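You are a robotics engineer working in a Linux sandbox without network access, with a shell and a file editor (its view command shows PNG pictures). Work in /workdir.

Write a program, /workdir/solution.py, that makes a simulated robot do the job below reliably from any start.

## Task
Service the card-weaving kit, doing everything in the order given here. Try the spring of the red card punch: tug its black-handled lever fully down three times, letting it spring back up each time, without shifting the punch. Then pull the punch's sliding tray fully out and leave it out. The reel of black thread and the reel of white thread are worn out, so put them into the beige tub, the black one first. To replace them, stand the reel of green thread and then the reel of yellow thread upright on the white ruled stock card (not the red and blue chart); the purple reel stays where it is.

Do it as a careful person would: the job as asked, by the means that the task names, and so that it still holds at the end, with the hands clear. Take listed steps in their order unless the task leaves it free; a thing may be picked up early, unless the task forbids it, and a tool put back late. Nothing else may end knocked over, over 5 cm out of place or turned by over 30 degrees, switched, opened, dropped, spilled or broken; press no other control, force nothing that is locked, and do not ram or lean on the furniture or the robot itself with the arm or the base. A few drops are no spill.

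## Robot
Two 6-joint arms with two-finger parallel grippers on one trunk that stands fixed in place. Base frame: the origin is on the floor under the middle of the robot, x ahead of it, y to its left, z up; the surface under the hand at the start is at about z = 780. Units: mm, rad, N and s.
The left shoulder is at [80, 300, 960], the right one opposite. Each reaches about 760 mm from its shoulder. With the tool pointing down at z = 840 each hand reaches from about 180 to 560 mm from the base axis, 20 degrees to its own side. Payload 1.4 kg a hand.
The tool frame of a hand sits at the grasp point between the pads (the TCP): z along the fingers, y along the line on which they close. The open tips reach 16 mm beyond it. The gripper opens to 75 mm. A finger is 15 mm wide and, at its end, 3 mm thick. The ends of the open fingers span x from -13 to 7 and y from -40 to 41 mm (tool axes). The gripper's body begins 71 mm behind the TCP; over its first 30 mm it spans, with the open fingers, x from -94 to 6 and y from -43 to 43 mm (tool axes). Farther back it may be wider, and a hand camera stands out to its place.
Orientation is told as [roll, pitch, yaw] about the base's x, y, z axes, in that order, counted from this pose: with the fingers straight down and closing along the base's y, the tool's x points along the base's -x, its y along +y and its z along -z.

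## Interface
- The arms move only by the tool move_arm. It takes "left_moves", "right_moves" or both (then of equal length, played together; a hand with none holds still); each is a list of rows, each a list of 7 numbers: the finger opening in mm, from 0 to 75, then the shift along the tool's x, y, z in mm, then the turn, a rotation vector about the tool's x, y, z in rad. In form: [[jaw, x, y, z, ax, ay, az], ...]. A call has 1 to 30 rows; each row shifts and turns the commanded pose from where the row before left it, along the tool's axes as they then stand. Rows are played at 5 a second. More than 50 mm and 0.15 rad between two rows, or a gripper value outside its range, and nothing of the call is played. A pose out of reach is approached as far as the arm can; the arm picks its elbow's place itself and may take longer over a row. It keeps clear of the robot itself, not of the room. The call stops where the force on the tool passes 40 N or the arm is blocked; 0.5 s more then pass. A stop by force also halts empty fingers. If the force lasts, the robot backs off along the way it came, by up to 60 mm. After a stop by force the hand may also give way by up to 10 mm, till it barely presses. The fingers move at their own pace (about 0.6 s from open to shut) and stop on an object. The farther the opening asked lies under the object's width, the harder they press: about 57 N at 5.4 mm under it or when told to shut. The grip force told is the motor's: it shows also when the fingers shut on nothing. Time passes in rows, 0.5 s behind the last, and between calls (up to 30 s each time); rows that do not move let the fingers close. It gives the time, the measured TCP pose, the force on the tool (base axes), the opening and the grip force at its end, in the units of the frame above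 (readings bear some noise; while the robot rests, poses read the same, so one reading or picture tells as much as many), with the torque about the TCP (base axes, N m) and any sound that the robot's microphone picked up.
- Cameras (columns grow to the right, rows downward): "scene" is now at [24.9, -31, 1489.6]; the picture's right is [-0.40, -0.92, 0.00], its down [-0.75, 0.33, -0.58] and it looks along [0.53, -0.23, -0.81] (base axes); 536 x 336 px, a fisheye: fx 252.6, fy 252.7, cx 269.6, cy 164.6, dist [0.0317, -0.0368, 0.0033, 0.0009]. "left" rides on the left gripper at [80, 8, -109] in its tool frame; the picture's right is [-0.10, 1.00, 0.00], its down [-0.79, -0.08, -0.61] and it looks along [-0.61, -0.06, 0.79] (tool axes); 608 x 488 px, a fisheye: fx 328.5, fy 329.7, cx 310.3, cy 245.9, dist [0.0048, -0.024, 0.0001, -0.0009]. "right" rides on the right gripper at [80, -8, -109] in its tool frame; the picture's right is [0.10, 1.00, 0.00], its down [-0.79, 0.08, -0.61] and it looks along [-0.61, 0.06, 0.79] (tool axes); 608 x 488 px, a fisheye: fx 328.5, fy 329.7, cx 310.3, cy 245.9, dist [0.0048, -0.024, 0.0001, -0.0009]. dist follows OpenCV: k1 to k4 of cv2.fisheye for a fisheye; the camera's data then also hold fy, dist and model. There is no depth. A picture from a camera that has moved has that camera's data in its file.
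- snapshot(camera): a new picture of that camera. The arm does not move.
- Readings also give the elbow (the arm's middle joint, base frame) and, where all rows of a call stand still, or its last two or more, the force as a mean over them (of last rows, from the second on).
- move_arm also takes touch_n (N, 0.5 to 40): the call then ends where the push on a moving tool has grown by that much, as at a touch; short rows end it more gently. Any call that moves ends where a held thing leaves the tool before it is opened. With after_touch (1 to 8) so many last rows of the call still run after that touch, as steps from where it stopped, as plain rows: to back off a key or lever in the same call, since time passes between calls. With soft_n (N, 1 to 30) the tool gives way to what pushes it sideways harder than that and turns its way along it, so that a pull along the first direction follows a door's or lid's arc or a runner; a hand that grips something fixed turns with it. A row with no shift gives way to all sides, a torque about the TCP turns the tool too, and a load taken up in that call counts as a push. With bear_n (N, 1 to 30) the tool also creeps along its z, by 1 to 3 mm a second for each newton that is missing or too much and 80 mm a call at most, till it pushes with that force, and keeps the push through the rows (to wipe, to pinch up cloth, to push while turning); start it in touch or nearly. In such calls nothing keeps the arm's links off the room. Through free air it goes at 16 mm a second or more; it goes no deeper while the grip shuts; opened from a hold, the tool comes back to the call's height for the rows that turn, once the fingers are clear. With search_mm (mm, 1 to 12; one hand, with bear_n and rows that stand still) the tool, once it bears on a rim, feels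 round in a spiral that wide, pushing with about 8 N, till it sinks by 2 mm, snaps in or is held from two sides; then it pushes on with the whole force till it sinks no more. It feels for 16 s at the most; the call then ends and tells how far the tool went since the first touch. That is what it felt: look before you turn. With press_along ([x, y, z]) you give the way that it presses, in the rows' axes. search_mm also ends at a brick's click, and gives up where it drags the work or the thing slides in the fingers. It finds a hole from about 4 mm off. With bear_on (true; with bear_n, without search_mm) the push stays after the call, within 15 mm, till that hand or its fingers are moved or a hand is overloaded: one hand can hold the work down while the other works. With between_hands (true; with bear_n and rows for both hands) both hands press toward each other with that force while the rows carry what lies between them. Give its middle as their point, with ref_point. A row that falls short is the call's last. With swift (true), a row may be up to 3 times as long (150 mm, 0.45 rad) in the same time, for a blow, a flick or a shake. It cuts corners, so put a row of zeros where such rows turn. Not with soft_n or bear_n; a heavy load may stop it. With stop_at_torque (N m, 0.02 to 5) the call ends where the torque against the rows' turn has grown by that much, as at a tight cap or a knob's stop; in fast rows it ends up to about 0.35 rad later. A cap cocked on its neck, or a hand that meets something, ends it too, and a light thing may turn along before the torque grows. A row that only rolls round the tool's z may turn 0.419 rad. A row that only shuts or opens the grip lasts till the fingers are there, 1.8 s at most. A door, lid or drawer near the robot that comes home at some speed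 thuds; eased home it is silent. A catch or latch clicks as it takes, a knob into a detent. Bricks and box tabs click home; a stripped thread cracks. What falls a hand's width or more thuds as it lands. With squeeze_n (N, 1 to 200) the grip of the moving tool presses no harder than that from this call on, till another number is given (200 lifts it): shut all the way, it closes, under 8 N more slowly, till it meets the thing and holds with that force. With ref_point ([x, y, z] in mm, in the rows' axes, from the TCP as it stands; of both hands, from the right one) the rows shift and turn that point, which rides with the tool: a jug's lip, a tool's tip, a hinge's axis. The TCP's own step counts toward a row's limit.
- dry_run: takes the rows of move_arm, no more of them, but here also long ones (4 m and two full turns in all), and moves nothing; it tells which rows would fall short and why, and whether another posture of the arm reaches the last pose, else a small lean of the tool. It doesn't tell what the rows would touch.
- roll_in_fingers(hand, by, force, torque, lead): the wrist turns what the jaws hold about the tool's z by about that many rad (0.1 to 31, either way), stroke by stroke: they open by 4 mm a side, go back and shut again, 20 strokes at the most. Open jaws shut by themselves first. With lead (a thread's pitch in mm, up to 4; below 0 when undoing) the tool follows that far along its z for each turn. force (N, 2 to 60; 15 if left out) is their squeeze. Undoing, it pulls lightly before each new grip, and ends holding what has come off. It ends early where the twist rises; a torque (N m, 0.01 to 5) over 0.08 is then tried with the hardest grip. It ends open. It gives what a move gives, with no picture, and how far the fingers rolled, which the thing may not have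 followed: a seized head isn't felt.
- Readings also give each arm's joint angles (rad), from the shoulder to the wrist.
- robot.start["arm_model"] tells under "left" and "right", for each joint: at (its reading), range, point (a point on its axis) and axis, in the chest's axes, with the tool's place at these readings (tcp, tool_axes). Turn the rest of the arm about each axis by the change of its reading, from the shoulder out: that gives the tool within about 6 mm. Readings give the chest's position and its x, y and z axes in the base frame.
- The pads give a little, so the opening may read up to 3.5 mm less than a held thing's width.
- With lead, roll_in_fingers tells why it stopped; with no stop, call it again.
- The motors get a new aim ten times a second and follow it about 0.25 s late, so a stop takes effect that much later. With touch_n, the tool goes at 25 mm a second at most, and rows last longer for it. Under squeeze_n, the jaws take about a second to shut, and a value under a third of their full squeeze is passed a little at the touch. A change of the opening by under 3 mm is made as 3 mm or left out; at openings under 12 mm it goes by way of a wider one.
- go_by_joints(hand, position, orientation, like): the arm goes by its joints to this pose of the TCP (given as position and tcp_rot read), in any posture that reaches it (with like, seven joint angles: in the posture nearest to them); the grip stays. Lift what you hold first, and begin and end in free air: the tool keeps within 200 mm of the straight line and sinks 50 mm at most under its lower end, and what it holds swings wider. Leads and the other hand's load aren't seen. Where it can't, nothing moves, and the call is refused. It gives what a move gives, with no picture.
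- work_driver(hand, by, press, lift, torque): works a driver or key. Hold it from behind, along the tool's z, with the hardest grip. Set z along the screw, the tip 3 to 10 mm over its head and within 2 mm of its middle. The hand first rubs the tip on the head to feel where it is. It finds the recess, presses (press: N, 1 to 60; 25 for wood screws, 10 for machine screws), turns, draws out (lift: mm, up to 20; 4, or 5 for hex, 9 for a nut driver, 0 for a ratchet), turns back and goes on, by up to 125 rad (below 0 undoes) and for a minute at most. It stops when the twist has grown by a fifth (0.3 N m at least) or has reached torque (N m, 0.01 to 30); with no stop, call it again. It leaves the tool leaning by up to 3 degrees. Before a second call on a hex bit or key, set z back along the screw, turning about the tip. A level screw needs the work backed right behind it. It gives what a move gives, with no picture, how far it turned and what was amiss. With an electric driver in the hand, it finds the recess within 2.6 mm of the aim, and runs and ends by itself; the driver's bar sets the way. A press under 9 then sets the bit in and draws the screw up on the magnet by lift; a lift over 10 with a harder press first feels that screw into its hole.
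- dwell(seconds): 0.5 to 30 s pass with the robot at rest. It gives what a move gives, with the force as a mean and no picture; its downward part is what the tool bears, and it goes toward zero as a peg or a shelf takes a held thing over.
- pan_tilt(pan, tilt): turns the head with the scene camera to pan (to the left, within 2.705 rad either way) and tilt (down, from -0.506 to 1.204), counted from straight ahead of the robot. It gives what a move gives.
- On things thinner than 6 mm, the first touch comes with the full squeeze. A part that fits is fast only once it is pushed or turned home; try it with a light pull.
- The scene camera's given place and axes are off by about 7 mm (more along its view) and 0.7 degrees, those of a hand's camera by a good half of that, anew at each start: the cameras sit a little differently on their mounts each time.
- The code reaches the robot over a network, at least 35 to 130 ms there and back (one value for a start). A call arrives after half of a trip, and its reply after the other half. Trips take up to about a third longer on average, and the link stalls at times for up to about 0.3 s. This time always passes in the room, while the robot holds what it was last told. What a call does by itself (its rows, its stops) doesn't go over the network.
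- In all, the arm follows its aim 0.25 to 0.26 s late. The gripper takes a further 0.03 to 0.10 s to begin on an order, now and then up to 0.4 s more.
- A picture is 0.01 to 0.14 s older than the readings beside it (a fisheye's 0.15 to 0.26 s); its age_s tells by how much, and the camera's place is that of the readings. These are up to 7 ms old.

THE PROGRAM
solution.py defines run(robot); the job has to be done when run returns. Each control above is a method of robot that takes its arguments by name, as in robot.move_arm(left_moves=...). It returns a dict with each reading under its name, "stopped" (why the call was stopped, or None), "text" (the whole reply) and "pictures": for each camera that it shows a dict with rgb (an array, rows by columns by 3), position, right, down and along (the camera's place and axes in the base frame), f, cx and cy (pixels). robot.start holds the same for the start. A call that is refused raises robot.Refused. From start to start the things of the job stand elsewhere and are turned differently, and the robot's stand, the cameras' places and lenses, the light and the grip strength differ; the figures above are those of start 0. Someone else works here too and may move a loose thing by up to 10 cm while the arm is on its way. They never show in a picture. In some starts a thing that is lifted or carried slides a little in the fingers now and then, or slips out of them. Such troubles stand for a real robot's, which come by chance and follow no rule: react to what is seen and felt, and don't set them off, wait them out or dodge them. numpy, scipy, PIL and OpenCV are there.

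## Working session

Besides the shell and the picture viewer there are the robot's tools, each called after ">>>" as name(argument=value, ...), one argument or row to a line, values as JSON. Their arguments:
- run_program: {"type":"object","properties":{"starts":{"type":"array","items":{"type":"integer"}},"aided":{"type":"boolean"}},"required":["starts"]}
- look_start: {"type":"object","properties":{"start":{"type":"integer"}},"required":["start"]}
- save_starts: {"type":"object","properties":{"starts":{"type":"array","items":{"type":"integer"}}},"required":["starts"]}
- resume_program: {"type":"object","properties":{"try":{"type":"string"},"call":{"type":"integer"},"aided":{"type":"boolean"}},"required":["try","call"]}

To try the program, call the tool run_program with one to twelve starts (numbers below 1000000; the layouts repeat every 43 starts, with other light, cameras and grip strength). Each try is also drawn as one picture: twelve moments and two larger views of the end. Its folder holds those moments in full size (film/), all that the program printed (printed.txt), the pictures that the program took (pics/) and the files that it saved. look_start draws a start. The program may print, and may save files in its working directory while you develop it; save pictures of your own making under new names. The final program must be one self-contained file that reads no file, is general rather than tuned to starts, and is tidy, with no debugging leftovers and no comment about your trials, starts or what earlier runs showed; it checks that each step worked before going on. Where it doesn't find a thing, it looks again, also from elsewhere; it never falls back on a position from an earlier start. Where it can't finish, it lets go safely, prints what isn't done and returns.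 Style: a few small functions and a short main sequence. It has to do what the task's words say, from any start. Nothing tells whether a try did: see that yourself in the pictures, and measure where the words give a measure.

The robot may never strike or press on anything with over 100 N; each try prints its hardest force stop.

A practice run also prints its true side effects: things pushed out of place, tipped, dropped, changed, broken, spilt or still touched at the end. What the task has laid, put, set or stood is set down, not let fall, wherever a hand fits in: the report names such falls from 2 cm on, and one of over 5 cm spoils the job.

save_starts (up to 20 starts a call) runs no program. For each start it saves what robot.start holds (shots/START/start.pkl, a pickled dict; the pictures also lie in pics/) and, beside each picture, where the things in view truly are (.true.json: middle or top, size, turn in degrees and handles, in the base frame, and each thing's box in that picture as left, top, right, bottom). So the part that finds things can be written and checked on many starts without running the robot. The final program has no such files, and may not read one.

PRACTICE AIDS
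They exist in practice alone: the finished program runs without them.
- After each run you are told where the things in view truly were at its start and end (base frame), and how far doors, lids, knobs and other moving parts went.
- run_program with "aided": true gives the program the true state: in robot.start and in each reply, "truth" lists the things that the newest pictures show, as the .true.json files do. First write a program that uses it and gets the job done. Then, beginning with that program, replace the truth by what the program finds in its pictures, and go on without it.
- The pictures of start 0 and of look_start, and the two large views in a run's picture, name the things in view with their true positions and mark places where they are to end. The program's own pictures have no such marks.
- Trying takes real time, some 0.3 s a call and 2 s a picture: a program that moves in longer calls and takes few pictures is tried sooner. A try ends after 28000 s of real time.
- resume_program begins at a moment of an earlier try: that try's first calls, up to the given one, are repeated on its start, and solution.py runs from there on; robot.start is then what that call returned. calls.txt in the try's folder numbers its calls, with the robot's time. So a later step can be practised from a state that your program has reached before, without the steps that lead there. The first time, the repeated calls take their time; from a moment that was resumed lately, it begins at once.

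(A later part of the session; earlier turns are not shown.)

```bash
cd /workdir; ls; wc src/*.py; cat src/a_geometry.py src/b_shapes.py
```

```text
dev
pics
runs
shots
solution.py
src
start0
tmp
   70   260  2024 src/a_geometry.py
   90   516  3840 src/b_shapes.py
  122   767  6410 src/c_camera.py
  172   937  8577 src/d_hand.py
  105   745  5443 src/e_find.py
  275  1796 15194 src/f_bench.py
  249  1359 11062 src/g_job.py
 1083  6380 52550 total
"""Service the card-weaving kit: try the punch, pull its tray, bin two reels and stand two new ones.

The hands calibrate themselves on the grain of the table, find things by fitting their known
shapes to the pictures, and choose every pose by its reach and its clearance. Units: mm, rad, N.
"""
import contextlib
import itertools

import cv2
import numpy as np
from scipy.spatial.transform import Rotation

TABLE = 780.0
X, Y, Z = np.eye(3)
rad = np.radians


class Failed(Exception):
    """A step that could not be done."""


# ---------------------------------------------------------------- geometry

def rigid(turn=(0, 0, 0), shift=(0, 0, 0)):
    """Poses (..., 4, 4) from rotation vectors and shifts."""
    turn, shift = np.broadcast_arrays(np.asarray(turn, float), np.asarray(shift, float))
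    pose = np.zeros(turn.shape[:-1] + (4, 4))
    pose[..., :3, :3] = Rotation.from_rotvec(np.array(turn.reshape(-1, 3))).as_matrix().reshape(turn.shape + (3,))
    pose[..., :3, 3], pose[..., 3, 3] = shift, 1
    return pose


def about(axis, angle):
    return rigid(np.multiply.outer(angle, axis))


def carry(pose, points):
    """Points (n, 3) of a pose's frame in its parent frame."""
    return points @ pose[..., :3, :3].swapaxes(-1, -2) + pose[..., None, :3, 3]


def place(pose):
    return pose[..., :3, 3]


def between(a, b):
    """Shift and turn from pose a to pose b, in a's axes."""
    step = np.linalg.inv(a) @ b
    return place(step), Rotation.from_matrix(step[..., :3, :3]).as_rotvec()


def length(v):
    return np.sqrt(np.einsum("...i,...i", v, v))


def bearing(v):
    return np.arctan2(v[..., 1], v[..., 0])


def wrap(angle):
    return (angle + np.pi) % (2 * np.pi) - np.pi


def grid(*axes):
    return np.stack(np.meshgrid(*axes, indexing="ij"), -1).reshape(-1, len(axes)).astype(float)


def attitude(yaw, tilt, lean=0.0):
    """Tool axes: fingers down, tilted towards the heading yaw, then leant sideways."""
    return about(Z, yaw) @ about(X, lean) @ about(Y, np.pi - np.asarray(tilt))


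# ---------------------------------------------------------------- solid shapes

LEVER_PIVOT, LEVER_UP, LEVER_TRAVEL, HANDLE = (120, 0, 83), rad(40.4), rad(36), 168.0
TAB, TRAY_TRAVEL = np.array([-25.0, 0, 33]), 120.0
REELS = ("black", "white", "green", "yellow", "purple")
REEL_RADIUS, REEL_HALF = 14.0, 21.5


def lever_frame(pulled):
    """The lever in the punch's frame, its handle along -x."""
    return rigid(shift=LEVER_PIVOT) @ about(Y, LEVER_UP - np.asarray(pulled))


def outside(excess):
    return length(np.maximum(excess, 0)) + np.minimum(excess.max(-1), 0)


def box_gap(p, middle, half):
    return outside(np.abs(p - middle) - half)


def wall_gap(p, foot, rim, height):
    """Distance to the wall of a round vessel."""
    v, wall = np.stack([length(p[..., :2]) - foot, p[..., 2]], -1), np.array([rim - foot, height])
    return length(v - np.clip(v @ wall / (wall @ wall), 0, 1)[..., None] * wall) - 2


def reel_gap(p):
    return outside(np.stack([length(p[..., :2]) - REEL_RADIUS, np.abs(p[..., 2]) - REEL_HALF], -1))


SOLIDS = {
    "punch": lambda p: np.minimum.reduce([box_gap(p, (0, 0, 7.5), (150, 55, 7.5)),
                                          box_gap(p, (75, 0, 30), (75, 54, 30)),
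                                          box_gap(p, (116, 0, 77), (18, 16, 18))]),
    "lever": lambda p: box_gap(p, (-95, 0, 0), (95, 12, 8)),
    "tray": lambda p: np.minimum(box_gap(p, (0, 0, 0), (3, 17, 14)), box_gap(p, (70, 0, -12), (60, 43, 3))),
    "tub": lambda p: wall_gap(p, 49, 60.5, 94),
    "dish": lambda p: wall_gap(p, 32, 46.5, 32),
    "gripped": lambda p: 2 * reel_gap(p),  # a reel between the open fingers needs only half the room
    **dict.fromkeys(REELS, reel_gap),
}


def gaps(things, poses, balls):
    """Distances (1 + things, n) from a body of balls (x, y, z, radius) at n poses to the table and each thing."""
    points = carry(poses, balls[:, :3]).astype(np.float32)
    found = [points[..., 2] - TABLE]
    for name in things.keys() & SOLIDS.keys():
        local = (points - np.float32(place(things[name]))) @ np.float32(things[name][:3, :3])
        near = length(local) < balls[:, 3] + (100 if name in REELS else 240)
        found.append(np.full(near.shape, 99, np.float32))
        found[-1][near] = SOLIDS[name](local[near])
    return (np.array(found) - np.float32(balls[:, 3])).min(-1)


def crowding(clear, room):
    """The cost of clearances (things, n) that are less than the room wanted."""
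    return np.where(clear > 0, (8 * np.maximum(1 - clear / room, 0)) ** 2, np.inf).sum(0)


def without(things, name):
    return {key: pose for key, pose in things.items() if key != name}


def hand_parts(jaw):
    """Points on the two fingers and the palm, in the tool's frame."""
    z, across, out = np.vstack([grid(np.arange(16, -72, -4), [0, 1], [0, 1]), grid(np.arange(16, -20, -5), [0.5], [0, 1])]).T
    back = np.interp(-z, [-16, 2, 44, 55, 71], [-5, -21, -50, -62, -94])
    thick = np.interp(-z, [-16, 10, 55], [2.5, 7, 23])
    finger = np.c_[6 + (back - 6) * across, jaw / 2 + thick * out, z]
    return finger, finger * [1, -1, 1], grid(np.linspace(-94, 6, 6), np.linspace(-45, 45, 5), [-69, -101])


def hand_balls(jaw):
    """The whole hand, with its camera, stalk and wrist, as balls in the tool's frame."""
    points = np.vstack(hand_parts(jaw))
    stalk = [(x, 0, -112, 7) for x in range(-10, 80, 10)] + [(84, 0, -113, 21)]
    wrist = [(-44, 0, z, 34) for z in range(-110, -250, -30)] + [(-95, 0, -185, 38)]
    return np.vstack([np.c_[points, np.zeros(len(points))], stalk, wrist])


def ring(radius, z, count=12):
    angle = np.arange(count) * 2 * np.pi / count
    return np.c_[radius * np.cos(angle), radius * np.sin(angle), np.full(count, z)]


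REEL_BALLS = np.c_[np.vstack([ring(REEL_RADIUS, z) for z in (-REEL_HALF, 0, REEL_HALF)]), np.zeros(36)]
```

```bash
cd /workdir; cat src/c_camera.py src/d_hand.py
```

```text
# ---------------------------------------------------------------- pictures

# Ranges of log brightness, log red/green and log blue/green, each counted from the table's.
COLOURS = {
    "white": [(0.55, 3), (-0.22, -0.06), (0.04, 0.26)],
    "grey": [(-0.35, 3), (-0.22, -0.08), (0.06, 0.26)],
    "beige": [(-0.25, 0.9), (-0.2, -0.06), (-0.08, 0.16)],
    "black": [(-4, -0.7), (-0.25, 0.3), (0.0, 0.35)],
    "red": [(-1, 0.8), (0.3, 0.8), (-0.1, 0.25)],
    "green": [(-1.6, 0.6), (-1.2, -0.45), (-0.8, -0.15)],
    "yellow": [(-1, 1), (-0.15, 0.25), (-2.2, -0.8)],
    "purple": [(-1.3, 0.4), (0.12, 0.5), (0.5, 1.3)],
}


def camera_pose(picture):
    axes = np.transpose([picture["right"], picture["down"], picture["along"]])
    return rigid(Rotation.from_matrix(axes).as_rotvec(), picture["position"])


class View:
    """A picture with its fisheye lens and its camera's pose."""

    def __init__(self, picture):
        self.rgb, self.pose = np.ascontiguousarray(picture["rgb"]), camera_pose(picture)
        self.focal = np.array([picture["f"], picture.get("fy", picture["f"])], np.float32)
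        self.centre = np.array([picture["cx"], picture["cy"]], np.float32)
        self.dist = [float(k) for k in picture.get("dist", (0, 0, 0, 0))]
        self.free = np.ones(self.rgb.shape[:2], np.uint8)

    def pixels(self, points, pose=None):
        """Where points show; far outside the picture if they lie beyond the lens's field."""
        pose = (self.pose if pose is None else pose).astype(np.float32)
        p = (np.asarray(points, np.float32) - place(pose)) @ pose[:3, :3]
        off = np.hypot(p[..., 0], p[..., 1]) + 1e-6
        angle = np.arctan2(off, p[..., 2])
        (k1, k2, k3, k4), a = self.dist, angle * angle
        bent = np.where(angle < 1.0, angle * (1 + a * (k1 + a * (k2 + a * (k3 + a * k4)))), 9)
        return p[..., :2] * (bent / off)[..., None] * self.focal + self.centre

    def read(self, image, points):
        """An image's values at points (m, n, 3), NaN where they are out of sight."""
        return cv2.remap(image, self.pixels(points), None, cv2.INTER_LINEAR, borderValue=(np.nan,) * 4)

    def hide(self, points):
        """Mark what lies behind a convex body as out of sight."""
        uv = self.pixels(points)
        uv = uv[length(uv - self.centre) < 2 * self.focal[0]]
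        if len(uv) > 2:
            hull = cv2.convexHull(uv.astype(np.int32))
            cv2.fillConvexPoly(self.free, hull, 0)
            cv2.polylines(self.free, [hull], True, 0, 9)

    def find_tones(self, reach):
        """Take the colours relative to the table's; reach is the distance up to which the view is trusted."""
        logs = np.log(self.rgb.astype(np.float32) + 6)
        tones = np.dstack([logs.mean(2), logs[..., 0] - logs[..., 1], logs[..., 2] - logs[..., 1]])
        tones[self.free == 0] = np.nan
        middle, steps = place(self.pose) + reach / 2 * self.pose[:3, 2], np.linspace(-reach, reach, 80)
        table = self.read(tones, grid(middle[0] + steps, middle[1] + steps, [TABLE])[None])[0]
        self.tones, self.range, self.matches = tones - np.nanmedian(table, 0), reach, {}

    def match(self, colour):
        """How well each pixel fits a colour, from 0 to 1."""
        if colour not in self.matches:
            low, high = np.float32(COLOURS[colour]).T
            beyond = np.maximum(low - self.tones, self.tones - high) / np.float32([0.25, 0.05, 0.07])
            self.matches[colour] = np.clip(1 - beyond.max(2), 0, 1)
        return self.matches[colour]

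    def find_grain(self):
        """Features of the table's grain, found in a plan view: places, descriptors and camera rays."""
        middle = place(self.pose) + 150 * self.pose[:3, 2]
        steps = np.arange(-320.0, 320)
        plane = grid(middle[0] + steps, middle[1] + steps, [TABLE]).reshape(640, 640, 3)
        grey = np.log(self.rgb.mean(2, dtype=np.float32) + 8)
        seen = self.read(self.free.astype(np.float32), plane) == 1
        seen &= length(plane - place(self.pose)) < 2.8 * (self.pose[2, 3] - TABLE)
        plan = np.nan_to_num(self.read(grey, plane), nan=float(grey.mean()))
        plan = np.clip(128 + 400 * (plan - cv2.GaussianBlur(plan, (0, 0), 12)), 0, 255).astype(np.uint8)
        sift = cv2.SIFT_create(1500, contrastThreshold=0.03, edgeThreshold=20, enable_precise_upscale=True)
        keys = sift.detect(plan, cv2.erode(seen.astype(np.uint8), np.ones((9, 9))))
        keys = [cv2.KeyPoint(*k.pt, k.size, 0, 0, k.octave) for k in {k.pt: k for k in keys}.values()]
        keys, self.marks = sift.compute(plan, keys)
        self.spots = np.array([plane[0, 0] + (k.pt[1], k.pt[0], 0) for k in keys]).reshape(-1, 3)
        self.rays = (self.spots - place(self.pose)) @ self.pose[:3, :3]


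def shared_grain(a, b):
    """Camera rays of up to 40 spots of the table that two views share."""
    if min(len(a.spots), len(b.spots)) < 20:
        return None
    near = (length(a.spots[:, None, :2] - b.spots[None, :, :2]) < 60).astype(np.uint8)
    found = cv2.BFMatcher().knnMatch(a.marks, b.marks, 2, mask=near)
    pairs = np.array([(m[0].queryIdx, m[0].trainIdx) for m in found
                      if len(m) == 2 and m[0].distance < 0.8 * m[1].distance])
    if len(pairs) < 25:
        return None
    _, fits = cv2.findHomography(a.spots[pairs[:, 0], :2], b.spots[pairs[:, 1], :2], cv2.RANSAC, 1.5)
    if fits is None or fits.sum() < 25:
        return None
    pairs = pairs[fits[:, 0] > 0]
    pairs = pairs[::len(pairs) // 40 + 1]
    return a.rays[pairs[:, 0]], b.rays[pairs[:, 1]]


def on_table(pose, rays):
    rays = rays @ pose[:3, :3].T
    return place(pose) + rays * (TABLE - pose[2, 3]) / rays[:, 2:]


def find_fingertip(views, expected):
    """The pixel of an open fingertip: the top of what stays dark in all the views."""
    corner = np.round(expected).astype(int) - 25
    crops = [v.rgb[corner[1]:corner[1] + 60, corner[0]:corner[0] + 50].mean(2) for v in views]
    grey = cv2.resize(np.percentile(crops, 70, axis=0), None, fx=4, fy=4, interpolation=cv2.INTER_CUBIC)
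    dark = grey < (np.percentile(grey, 4) + np.median(grey[:60])) / 2
    _, labels, stats, _ = cv2.connectedComponentsWithStats(dark.astype(np.uint8))
    rows, columns = np.nonzero(labels == 1 + stats[1:, cv2.CC_STAT_AREA].argmax())
    return corner + (np.array([columns[rows < rows.min() + 8].mean(), rows.min()]) + 0.5) / 4 - 0.5


# ---------------------------------------------------------------- arms

JOINTS = [0, 1, 3, 4, 5, 6]
OPEN, TOUCH = 75.0, 6.5
FINGERTIPS = np.array([[4.3, -39.6, 16.0], [4.3, 39.6, 16.0]])
# Likely size of the errors of: joint readings, arm base (turn, shift), tool length, camera mount (turn, shift).
ERROR_SIZES = np.r_[rad([0.8, 0.4, 0.6, 3.5, 3.5, 3.5]), rad([0.3, 0.4, 0.1]), [10, 10, 8], [2, 2, 4],
                    rad([0.3] * 3), [4] * 3]
SAG, BACKLASH = np.r_[0, rad(0.55), np.zeros(19)], rad(0.14)


class Hand:
    """One arm: its kinematics, corrected by the errors found from its camera, and its moves."""

    def __init__(self, robot, side):
        start, model = robot.start, robot.start["arm_model"][side]
        chest = rigid(Rotation.from_matrix(np.transpose(start["chest axes"])).as_rotvec(), start["chest position"])
        self.robot, self.side, self.reading, self.slack = robot, side, start, np.zeros(6)
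        self.at, self.limits = np.array(model["at"])[JOINTS], np.array(model["range"])[JOINTS]
        self.limits += [0.06, -0.06]
        self.limits[2, 0] = 0.45  # short of the stretched elbow
        self.points = carry(chest, np.array(model["point"])[JOINTS])
        self.axes = np.array(model["axis"])[JOINTS] @ chest[:3, :3].T
        self.tool_at = chest @ rigid(Rotation.from_matrix(np.transpose(model["tool_axes"])).as_rotvec(), model["tcp"])
        self.mount = np.linalg.inv(self.nominal(self.q)) @ camera_pose(start["pictures"][side])
        self.errors, self.aim = SAG, self.q
        self.jaw, self.held, self.load, self.tips = OPEN, None, None, None

    def told(self, name):
        return np.array(self.reading[f"{self.side}_{name}"])

    @property
    def q(self):
        return self.told("joint angles")[JOINTS] + self.slack

    def links(self, q):
        steps = rigid(self.axes * (q - self.at)[..., None], self.points) @ rigid(shift=-self.points)
        return list(itertools.accumulate(np.moveaxis(steps, -3, 0), np.matmul))

    def nominal(self, q):
        """The tool's pose as the robot reckons it."""
        return self.links(q)[-1] @ self.tool_at

    def base(self):
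        return rigid(self.errors[6:9], self.points[0] + self.errors[9:12]) @ rigid(shift=-self.points[0])

    def tool(self, q=None):
        """The tool's true pose."""
        q = self.q if q is None else q
        return self.base() @ self.nominal(q + self.errors[:6]) @ rigid(shift=self.errors[12:15])

    def lens(self):
        """The camera's true pose in the tool's frame."""
        return self.mount @ rigid(self.errors[15:18], self.errors[18:21])

    def heading(self, point):
        return bearing(point - self.points[0])

    def solve(self, poses):
        """Joint readings that give true tool poses (n, 4, 4), and which of them are in reach."""
        goals = np.linalg.inv(self.base()) @ poses @ rigid(shift=-self.errors[12:15])
        q = np.tile(self.at, (len(goals), 1))
        q[:, 0] = self.axes[0, 2] * self.heading(place(goals))
        q[:, 5] = 0
        for _ in range(16):
            links = np.stack(self.links(q + self.errors[:6]), 1)
            now = links[:, -1] @ self.tool_at
            shift, turn = between(now, goals)
            axes = np.einsum("njab,jb->nja", links[..., :3, :3], self.axes)
            arms = place(now)[:, None] - np.einsum("njab,jb->nja", links[..., :3, :3], self.points) - place(links)
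            effect = np.concatenate([np.cross(axes, arms) @ now[:, :3, :3], 200 * axes @ now[:, :3, :3]], 2)
            miss = np.c_[shift, 200 * turn]
            step = np.linalg.solve(effect @ effect.swapaxes(1, 2) + 25 * np.eye(6), effect @ miss[..., None])[..., 0]
            q = np.clip(q + step / np.maximum(1, np.abs(step).max(1, keepdims=True) / 0.4), *self.limits.T)
        return q, length(miss) < 0.5

    def room(self, things, poses):
        """Clearance of the hand, with what it holds, at tool poses."""
        room = gaps(things, poses, hand_balls(self.jaw)).min(0)
        return room if self.load is None else np.minimum(room, gaps(things, poses @ self.load, REEL_BALLS).min(0))

    def play(self, path, **options):
        """Command a row for each set of joint angles."""
        poses = self.nominal(np.vstack([self.aim, path]))
        rows = np.c_[(np.full(len(path), self.jaw), *between(poses[:-1], poses[1:]))].tolist()
        for first in range(0, len(rows), 30):
            before = self.q
            self.reading = self.robot.move_arm(**{f"{self.side}_moves": rows[first:first + 30]}, **options)
            self.slack[0] = np.clip(self.slack[0] + before[0] - self.q[0], -BACKLASH, BACKLASH)
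            if self.reading["stopped"]:
                self.aim = self.q - self.slack
                raise Failed(f"the {self.side} arm stopped: {self.reading['stopped']}")
        self.aim = np.array(path[-1])

    def glide(self, way, pace=40.0):
        """Ease through joint waypoints at up to pace mm a row."""
        way = np.vstack([self.aim, way])
        fine = np.vstack([np.linspace(a, b, 10, endpoint=False) for a, b in zip(way, way[1:])] + [way[-1]])
        poses = self.nominal(fine)
        shift, turn = between(poses[:-1], poses[1:])
        done = np.r_[0, np.cumsum(np.maximum(length(shift), 320 * length(turn)) + 1e-6)]
        count = int(done[-1] / pace) + 3
        stops = np.cumsum(np.minimum(np.minimum(np.arange(count), np.arange(count)[::-1]) + 1, 3))
        self.play(np.transpose([np.interp(stops / stops[-1] * done[-1], done, j) for j in fine.T]))

    def steer(self, pose, within=np.inf):
        """Make a short move to a tool pose, then take up what friction leaves till the hand is within so many mm."""
        q = self.solve(pose[None])[0][0]
        for _ in range(7):
            self.glide([self.aim + q - self.q], pace=12)
            shift, turn = between(self.tool(), self.tool(q))
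            if length(shift) < within and length(turn) < within / 60 or self.borne() > TOUCH:
                break

    def follow(self, path, within):
        """Come down a path, most exactly at its end. Returns whether it got there without bearing on something."""
        for left, pose in zip(range(len(path), 0, -1), path):
            self.steer(pose, within * min(left, 3))
            if self.borne() > TOUCH:
                return False
        return True

    def borne(self):
        return self.told("wrist_force")[2]

    def grip(self, jaw, force=30):
        """Set the fingers; returns their opening."""
        self.jaw = float(jaw)
        self.play([self.aim] * 5, squeeze_n=force)
        return self.width()

    def width(self):
        return float(self.told("gripper_width"))

    def view(self):
        """A picture from the hand at rest."""
        self.reading = self.robot.dwell(seconds=0.5)
        view = View(self.robot.snapshot(camera=self.side)["pictures"][self.side])
        view.hand, view.q, view.pose = self, self.q, self.tool() @ self.lens()
        for part in hand_parts(self.width()):
            view.hide(carry(self.tool(), part))
        view.free[int(view.pixels(carry(self.tool(), np.array([[6.0, 0, -72]])))[0, 1]):] = 0
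        return view


def calibrate(hand, views, ties):
    """Fit the arm's errors so that its views agree on the table's grain and show the fingertips where they are."""
    own = [v for v in views if v.hand is hand]
    ties = [tie for tie in ties if hand in (tie[0].hand, tie[1].hand)]

    def misfits(scaled):
        hand.errors = SAG + scaled * ERROR_SIZES
        for view, pose in zip(own, hand.tool(np.array([v.q for v in own])) @ hand.lens()):
            view.pose = pose
        parts = [np.zeros((0, 2))]
        for a, b, rays_a, rays_b in ties:
            here, there = on_table(a.pose, rays_a), on_table(b.pose, rays_b)
            spread = 0.008 * (length(here - place(a.pose)) + length(there - place(b.pose)))
            parts.append((here - there)[:, :2] / spread[:, None])
        tips = [] if hand.tips is None else 2 * (own[0].pixels(FINGERTIPS, hand.lens()) - hand.tips).ravel()
        return np.vstack(parts), np.r_[scaled, tips]

    scaled = (hand.errors - SAG) / ERROR_SIZES
    for outlier in (8, 4, 2, 1, 1, 1):
        apart, rest = misfits(scaled)
        weight = 1 / (1 + (length(apart)[:, None] / outlier) ** 2)
        slopes = [np.r_[(weight * (a - apart)).ravel(), r - rest] / 0.01
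                  for a, r in map(misfits, scaled + 0.01 * np.eye(len(scaled)))]
        scaled = scaled - np.linalg.lstsq(np.transpose(slopes), np.r_[(weight * apart).ravel(), rest], rcond=None)[0]
    misfits(scaled)
```

```bash
cd /workdir; cat src/e_find.py src/f_bench.py
```

```text
# ---------------------------------------------------------------- finding things

def outline(half_x, half_y, z, count=5):
    """Points along a rectangle's edges and their outward directions."""
    along = np.linspace(-0.9, 0.9, count)
    points = np.vstack([grid([-1, 1], along, [1]), grid(along, [-1, 1], [1])])
    return points * (half_x, half_y, z), np.trunc(points) * (1, 1, 0)


def rings(*sizes, count=12):
    """Points on circles (radius, z) and their outward directions."""
    return np.vstack([ring(*size, count) for size in sizes]), np.tile(ring(1, 0, count), (len(sizes), 1))


def reel_pattern(colour):
    ends = np.repeat([Z, -Z], 8, 0)
    face, out = rings((9, REEL_HALF), (9, -REEL_HALF), count=8)
    return [("white", face, ends), ("brighter", face - 8.2 * out, ends, face - 1.5 * out),
            (colour, *rings((12.3, -12), (12.3, 0), (12.3, 12))),
            ("brighter", face + 6.5 * out, ends, face + 3.5 * out)]


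def vessel_pattern(colour, rim, height, *walls):
    lip, out = rings((rim, height), count=24)
    wall, facing = rings(*walls)
    return [(colour, wall - 3 * facing, 0.5 * Z - facing), ("not " + colour, lip + 6 * out, -out),
            ("unlike", lip + 2 * out, Z, lip - 1.5 * out), (colour, wall, facing + 0.3 * Z)]


def card_pattern():
    edge, out = outline(63.5, 38, 0)
    return [("white", grid([-45, 0, 45], [-22, 22], [0]), Z), ("not white", edge + 10 * out, Z),
            ("white", edge - 8 * out, Z), ("brighter", edge + 2 * out, Z, edge - 2 * out)]


def punch_pattern():
    bed, out = outline(75, 55, 15)
    bed, top = bed - 75 * X, outline(71, 52, 60)[0] + 75 * X
    free = out[:, 0] < 1
    return [("red", np.vstack([grid([-125, -50], [-35, 35], [15]), grid([25, 80], [-35, 35], [60])]), Z),
            ("not red", np.vstack([bed + 18 * out, top + 18 * out])[np.r_[free, out[:, 0] > -1]], Z),
            ("red", np.vstack([(bed - 3 * out)[free], top - 3 * out]), Z),
            ("not red", (bed + 2 * out)[free], -out[free] + 0.4 * Z),
            ("not red", (bed + 2 * out - 15 * Z)[free], out[free] + 0.4 * Z),
            ("black", TAB + grid([-3], [-12, 0, 12], [-8, 0, 8]), Z - X)]


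# Terms: (what is expected, at which points, facing which way[, points to compare them with]).
PATTERNS = {
    "punch": punch_pattern(),
    "lever": [("black", grid(np.linspace(-184, -128, 6), [-8, 0, 8], [-4, 4]), Z - X),
              ("not black", grid([-197, -175, -150], [-18, 18], [0]), Z - X)],
    "tray": [("black", grid([-3], [-13, 0, 13], [-9, 0, 10]), Z - X), ("red", grid([-3], [-26, 26], [-9, 0]), Z - X)],
    "tub": vessel_pattern("beige", 62, 95, (60, 85), (57, 62)),
    "dish": vessel_pattern("grey", 47.5, 33, (46, 28), (43, 20)),
    "card": card_pattern(),
    **{name: reel_pattern("grey" if name == "white" else name) for name in REELS},
}


def agreement(views, poses, kind, points, facing, others=None):
    """How well the views bear out one term of a pattern at each pose, from 0 to 1."""
    total, seen = np.full(len(poses), 0.02), np.full(len(poses), 0.08)
    facing, size = np.broadcast_to(facing, points.shape), length(points).max()
    for view in views:
        offset = place(view.pose) - place(poses)
        near = np.flatnonzero((length(offset) < 2 * view.range) & (size - offset @ view.pose[:3, 2] > 0.6 * length(offset)))
        for part in np.array_split(near, len(near) // 8000 + 1) if len(near) else ():
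            eye, here = np.einsum("na,nab->nb", offset[part], poses[part, :3, :3]), carry(poses[part], points)
            if others is None:
                value = view.read(view.match(kind.split()[-1]), here)
                value = 1 - value if kind.startswith("not") else value
            else:
                step = view.read(view.tones, carry(poses[part], others)) - view.read(view.tones, here)
                value = np.tanh(2 * np.maximum(step[..., 0], 0) if kind == "brighter" else length(step * (2, 5, 5)))
            distance = length(eye[:, None] - points)
            weight = (eye @ facing.T - (points * facing).sum(1) > 0.25 * distance) & np.isfinite(value)
            weight = weight / (0.5 + np.square(np.square(distance / view.range)))
            total[part] += (weight * np.nan_to_num(value)).mean(1)
            seen[part] += weight.mean(1)
    return total / seen


def rate(name, views, poses):
    """The poses that best fit a thing's pattern, best first, and their scores; poor ones drop out term by term."""
    terms = np.zeros((len(poses), 0))
    for term in PATTERNS[name]:
        terms = np.c_[terms, agreement(views, poses, *term)]
        scores = np.exp(np.log(terms + 0.1).mean(1)) - 0.1
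        best = np.argsort(-scores)[:max(300, len(poses) // 6)]
        poses, terms, scores = poses[best], terms[best], scores[best]
    return poses, np.minimum(scores, terms.min(1) + 0.3)


def fit(name, views, poses, turn, shift):
    """The best pose near the given ones, and its score; turn and shift are the first steps about the base's axes."""
    dice = np.random.default_rng(0)
    for size in 0.7 ** np.arange(7):
        poses = rate(name, views, poses)[0][:int(40 * size) + 6]
        seeds, steps = poses[np.arange(200) % len(poses)], size * dice.normal(size=(2, 200, 3))
        poses = np.vstack([poses, rigid(steps[0] * turn, place(seeds) + steps[1] * shift) @ rigid(shift=-place(seeds)) @ seeds])
    poses, scores = rate(name, views, poses)
    return poses[0], scores[0]


# ---------------------------------------------------------------- the bench: what is where, and how to get there

FOUND = 0.55
LEVEL = X + Y
# For the search of each thing: the grid's step and the turns that look different.
SEARCHES = {"punch": (16, np.arange(40) * np.pi / 20), "tub": (10, [0]), "dish": (6, [0]),
            "card": (12, np.arange(12) * np.pi / 12), **dict.fromkeys(REELS, (4, [0]))}
# Views that calibrate a hand: heading in the sweep, tilt, yaw, lean (degrees), reach and height over the table.
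SURVEY = [(-32, 8, 10, 0, 330, 200), (-24, 32, 30, -12, 520, 190), (-12, 12, -35, 14, 390, 170),
          (0, 0, 50, 0, 280, 170), (2, 34, -10, 0, 540, 180), (14, 14, 30, -16, 400, 200),
          (24, 30, -35, 12, 490, 200), (32, 6, -15, 0, 330, 190)]
YAWS = rad(np.arange(0, 360, 10))


def upright(reel):
    return abs(reel[2, 2]) > 0.97


def way_in(goals, rise, slant, pitch=0.0, steps=4):
    """Paths (n, steps, 4, 4) that come down by rise to goal poses, from slant back and tilted further by pitch."""
    share, back = np.linspace(1, 0, steps)[:, None], np.cross(Z, goals[:, :3, 1])
    shift = share[..., None] * rise * (Z + np.reshape(slant, (-1, 1)) * back)
    return (rigid(shift=shift) @ goals @ about(Y, -share * pitch)).swapaxes(0, 1)


class Bench:
    """Both hands, their views so far, and the poses of the things."""

    def __init__(self, robot):
        self.robot, self.things, self.views, self.ties = robot, {}, [], []
        self.hands = [Hand(robot, side) for side in ("right", "left")]
        self.working, self.pulled = None, 0.0

    def within(self, name, points):
        """Whether points lie over the inside of the tub or the dish."""
        if name not in self.things:
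            return np.zeros(np.shape(points)[:-1], bool)
        return length((points - place(self.things[name]))[..., :2]) < {"tub": 55, "dish": 42}[name]

    def floor(self, points):
        return TABLE + 4 * (self.within("tub", points) | self.within("dish", points))

    def note(self, name, pose):
        self.things[name] = pose
        if name == "punch":
            self.things.update(lever=pose @ lever_frame(0), tray=pose @ rigid(shift=TAB - self.pulled * X))

    def search(self, name, views, middle=None, lying=False):
        """Look for a thing in views, around a point or anywhere in reach."""
        step, turns = SEARCHES[name]
        if middle is None:
            spots = grid(np.arange(-200, 950, step), np.arange(-1100, 1100, step), [TABLE])
            reach = np.min([length((spots - hand.points[0])[:, :2]) for hand in self.hands], 0)
            spots = spots[(reach > 200) & (reach < 780)]
        else:
            spots = grid(*(np.arange(m - 130, m + 130, step) for m in middle[:2]), [TABLE])
        if name in REELS:
            spots[:, 2] = self.floor(spots) + (REEL_RADIUS if lying else REEL_HALF)
        turns = about(Z, np.arange(12) * np.pi / 12) @ about(Y, np.pi / 2) if lying else about(Z, np.array(turns))
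        poses = (rigid(shift=spots)[:, None] @ turns).reshape(-1, 4, 4)
        return fit(name, views, poses, 0.08 * Z * (len(turns) > 1), step / 2 * LEVEL)

    def update(self, name, views, wide=True):
        """Find a known thing again, at its place or else around it. Returns whether it was found."""
        old = self.things[name]
        turns = name in ("punch", "card") or name in REELS and not upright(old)
        pose, score = fit(name, views, old[None], 0.03 * Z * turns, 4 * LEVEL)
        if score < FOUND + 0.1 and wide and name in SEARCHES:
            pose, score = max((pose, score), self.search(name, views, place(old)), key=lambda found: found[1])
        if score >= FOUND:
            self.note(name, pose)
        return score >= FOUND

    def sight(self, name, eyes, point):
        """Clearance of the lines of sight from camera places to a point of a thing."""
        line = rigid(shift=point + np.linspace(0.1, 0.9, 15)[:, None, None] * (eyes - point)).reshape(-1, 4, 4)
        return gaps(without(self.things, name), line, np.zeros((1, 4)))[1:].min(0, initial=99).reshape(15, -1).min(0)

    def look(self, hand):
        """Take a view and tie it to the earlier ones by the table's grain."""
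        view = hand.view()
        view.find_grain()
        for other in sorted(self.views, key=lambda v: length(place(v.pose) - place(view.pose)))[:6]:
            shared = shared_grain(view, other)
            if shared:
                self.ties.append((view, other, *shared))
        self.views.append(view)
        if hand.tips is not None:
            calibrate(hand, self.views, self.ties)
        view.find_tones(300)
        return view

    def feel_load(self, hand, view):
        """Check that a reel is still in the fingers, and see whether it has slid."""
        if hand.width() < 18:
            raise Failed(f"the {hand.held} reel has left the fingers")
        expected = hand.tool() @ hand.load
        x, z, pitch = grid(np.arange(-15, 16, 3), np.arange(-9, 22, 3), rad(np.arange(-40, 41, 10))).T
        slid = rigid(np.outer(pitch, Y), np.c_[x, 0 * x, z]) @ hand.load
        pose, score = fit(hand.held, [view], hand.tool() @ slid, 0.06, 1)
        if score > max(FOUND, fit(hand.held, [view], expected[None], 0.02, 0.4)[1] + 0.05):
            hand.load = np.linalg.inv(hand.tool()) @ pose

    def refresh(self, hand, wanted):
        """Look, and bring the things in plain view up to date. Returns whether the wanted one is among them."""
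        view = self.look(hand)
        if hand.held:
            self.feel_load(hand, view)
        for name in SEARCHES.keys() & self.things.keys() - {"punch", wanted}:
            point = place(self.things[name]) + 20 * Z
            if (np.isfinite(view.read(view.tones, point[None, None])).all() and length(point - place(view.pose)) < 400
                    and self.sight(name, place(view.pose)[None], point)[0] > 8):
                self.update(name, [view])
        return self.update(wanted, [view])

    def choose(self, hands, paths, costs, jaw, things, room=12.0, loads=None):
        """Cost, hand and index of the cheapest path of tool poses (n, steps, 4, 4), given reach and clearance.

        loads: the pose in the tool's frame of the reel that is carried along each path.
        """
        best, balls, goals = (np.inf, None, None), hand_balls(jaw), paths[:, -1]
        for hand in hands:
            swing = np.abs(wrap(bearing(goals[:, :3, 1]) - np.pi / 2 - hand.heading(place(goals))))
            own = np.where(swing < 2.3, costs + 2 * swing + length(place(goals) - hand.points[0]) / 200, np.inf)
            for batch in np.array_split(np.argsort(own), len(own) // 400 + 1):
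                worst = np.zeros(len(batch))
                for step in range(paths.shape[1])[::-1]:
                    batch, worst = (each[own[batch] + worst < best[0]] for each in (batch, worst))
                    if not len(batch):
                        break
                    q, reached = hand.solve(paths[batch, step])
                    batch, worst, q = batch[reached], worst[reached], q[reached]
                    cost = 20 * np.maximum(0.2 - np.minimum(q - hand.limits[:, 0], hand.limits[:, 1] - q).min(1), 0)
                    cost += crowding(gaps(things, paths[batch, step], balls), room)
                    if loads is not None:
                        clear = gaps(without(things, "gripped"), paths[batch, step] @ loads[batch], REEL_BALLS)
                        cost += crowding(clear[1:] + 2, 9)
                    worst = np.maximum(worst, cost)
                if (own[batch] + worst < best[0]).any():
                    best = (own[batch] + worst).min(), hand, batch[(own[batch] + worst).argmin()]
        if best[1] is None:
            raise Failed("no clear way within reach")
        return best

    def travel(self, hand, pose, pace=40.0):
        """Go to a tool pose by the joints, in an arch as high as the things on the way ask."""
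        if self.working not in (None, hand):
            self.park(self.working)
        self.working = hand
        along = np.linspace(0, 1, 25)[:, None]
        line = hand.aim + along * (hand.solve(pose[None])[0][0] - hand.aim)
        arches = grid([0], -np.arange(0, 0.7, 0.06), [0, 0.25], [0], [0], [0])
        ways = np.clip(line + arches[:, None] * np.sin(np.pi * along) ** 0.5, *hand.limits.T)
        poses, points = hand.tool(ways.reshape(-1, 6)), place(hand.tool(line))
        lack = np.zeros(len(ways))
        for things, wanted in ((self.things, 28), ({}, 100 if hand.load is None else 25)):
            room = hand.room(things, poses).reshape(len(ways), -1)
            wanted = np.minimum(wanted, np.minimum(room[0, 0] + 0.3 * length(points - points[0]),
                                                   room[0, -1] + 0.3 * length(points - points[-1])))
            lack += np.maximum(wanted - 2 - room, 0).max(1) * (1 if things else 0.1)
        hand.glide(ways[lack.argmin(), 1:], pace)

    def around(self, hand, heading, reach, height):
        """A pose in the arm's own polar terms."""
        return rigid(heading * Z, [*hand.points[0, :2], TABLE + height]) @ rigid(shift=reach * X)

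    def park(self, hand):
        self.working = None
        self.travel(hand, self.around(hand, rad(25) * np.sign(hand.points[0, 1]), 250, 210) @ attitude(0, rad(5)))
        self.working = None

    def survey(self, hand):
        """Sweep the table with a hand's camera, and calibrate the hand on those views."""
        middle, views = np.clip(hand.heading(place(self.things["punch"])) / 2, -0.4, 0.4), []
        for heading, tilt, yaw, lean, reach, height in SURVEY:
            pose = self.around(hand, middle + rad(heading), reach, height) @ attitude(rad(yaw), rad(tilt), rad(lean))
            while hand.room(self.things, pose[None])[0] < 55:
                pose = rigid(shift=10 * Z - 10 * about(Z, middle + rad(heading))[:3, 0]) @ pose
            self.travel(hand, pose)
            views.append(self.look(hand))
        hand.tips = np.array([find_fingertip(views, uv) for uv in views[0].pixels(FINGERTIPS, hand.lens())])
        calibrate(hand, self.views, self.ties)

    def view_point(self, hands, name, point, side):
        """Bring a hand's camera to where it sees a point, from the side asked if it can. Returns the hand."""
        yaw, tilt, distance = grid(YAWS, rad(np.arange(0, 56, 5)), [155, 210]).T
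        poses = rigid(shift=point) @ attitude(yaw, tilt) @ rigid(shift=np.outer(distance, (0.1, 0, -1)))
        hidden = np.maximum(15 - self.sight(name, place(poses @ hands[0].lens()), point), 0)
        nearest = min(hands, key=lambda hand: length(point - hand.points[0]))
        costs = 8 * np.abs(tilt - 0.2) + 8 * np.abs(wrap(yaw - nearest.heading(point) - side)) + distance / 50 + 2 * hidden
        _, hand, index = self.choose(hands, poses[:, None], costs, OPEN, self.things, room=50)
        self.travel(hand, poses[index])
        return hand

    def inspect(self, name, hands=None):
        """Look at a thing afresh; if it is not about its old place, from other sides and then all over."""
        hands, first = hands or self.hands, len(self.views)
        for side in (0, 0.8, -0.8):
            hand = self.view_point(hands, name, place(self.things[name]) + 15 * Z, side)
            if self.refresh(hand, name) or side and self.locate(name, self.views[first:], place(self.things[name])):
                return
        self.hunt(name, hands, first)

    def locate(self, name, views, middle=None):
        """Search for a thing in several views; a reel may lie or lean. Returns whether it was found."""
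        found = [self.search(name, views, middle)]
        if name in REELS and found[0][1] < FOUND + 0.1:
            pose, _ = self.search(name, views, middle, lying=True)
            found.append(fit(name, views, pose[None], 0.2, 3))
        pose, score = max(found, key=lambda each: each[1])
        if score >= FOUND:
            self.note(name, pose)
        return score >= FOUND

    def hunt(self, name, hands, first):
        """Sweep all that the hands reach for a thing."""
        for hand in hands:
            for heading in rad(np.array([45, 20, -5, -30, -55, -80])) * -np.sign(hand.points[0, 1]):
                for reach in (420, 600):
                    self.view_point([hand], name, place(self.around(hand, heading, reach, 40)), 0)
                    self.look(hand)
                if self.locate(name, self.views[max(first, len(self.views) - 4):]):
                    return
        raise Failed(f"the {name} {'reel ' * (name in REELS)}is nowhere to be seen")

    def explore(self):
        """Find the punch from the head, then calibrate both hands and find everything with them."""
        for hand in self.hands:
            hand.glide(hand.solve((rigid(shift=[-30, 0, 70]) @ hand.tool())[None])[0])
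            self.park(hand)
        views = []
        for pans in ((0, -0.7), (0.7, -1.4, 1.4)):
            for pan in pans:
                self.robot.pan_tilt(pan=pan, tilt=0.9)
                self.robot.dwell(seconds=0.5)
                views.append(View(self.robot.snapshot(camera="scene")["pictures"]["scene"]))
                views[-1].find_tones(900)
            if self.locate("punch", views):
                break
        else:
            raise Failed("the punch is nowhere to be seen")
        for hand in self.hands:
            self.survey(hand)
        self.hands = [hand for hand in self.hands if sum(tie[0].hand is hand for tie in self.ties) >= 6]
        self.note("punch", self.search("punch", self.views, place(self.things["punch"]))[0])
        for name in list(SEARCHES)[1:]:
            if not self.locate(name, self.views) and name != "purple":
                self.hunt(name, self.hands, len(self.views))

    def approach(self, name, plan):
        """Hover at the start of a planned path till a look shows nothing moved. Returns the hand and the path."""
        for _ in range(5):
            hand, path, jaw = plan()
            before, load = dict(self.things), hand.load
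            self.travel(hand, path[0], 25 if hand.held else 40)
            if not hand.held:
                hand.grip(jaw)
            hand.steer(path[0], 5)
            if not self.refresh(hand, name):
                self.inspect(name if name in SEARCHES else "punch", [hand] if hand.held else None)
            elif load is hand.load and all(length(place(self.things[key] - before[key])) < 12 for key in before):
                return hand, self.things[name] @ np.linalg.inv(before[name]) @ path
        raise Failed(f"could not get over the {name}")

    def withdraw(self, hand):
        """Back a hand out of wherever it is, by the clearest way up."""
        rise = 120 if self.within("tub", place(hand.tool())) else 50
        slant, pitch = grid([0, 0.15, 0.3, 0.6, 1.5], [0, 0.2]).T
        ways = way_in(np.tile(hand.tool(), (len(slant), 1, 1)), rise, slant, pitch, 6)[:, -2::-1]
        poses = ways.reshape(-1, 4, 4)
        room = np.where(hand.solve(poses)[1], np.minimum(hand.room(self.things, poses), 15), -20)
        for pose in ways[room.reshape(len(ways), -1).sum(1).argmax()]:
            hand.steer(pose)
```

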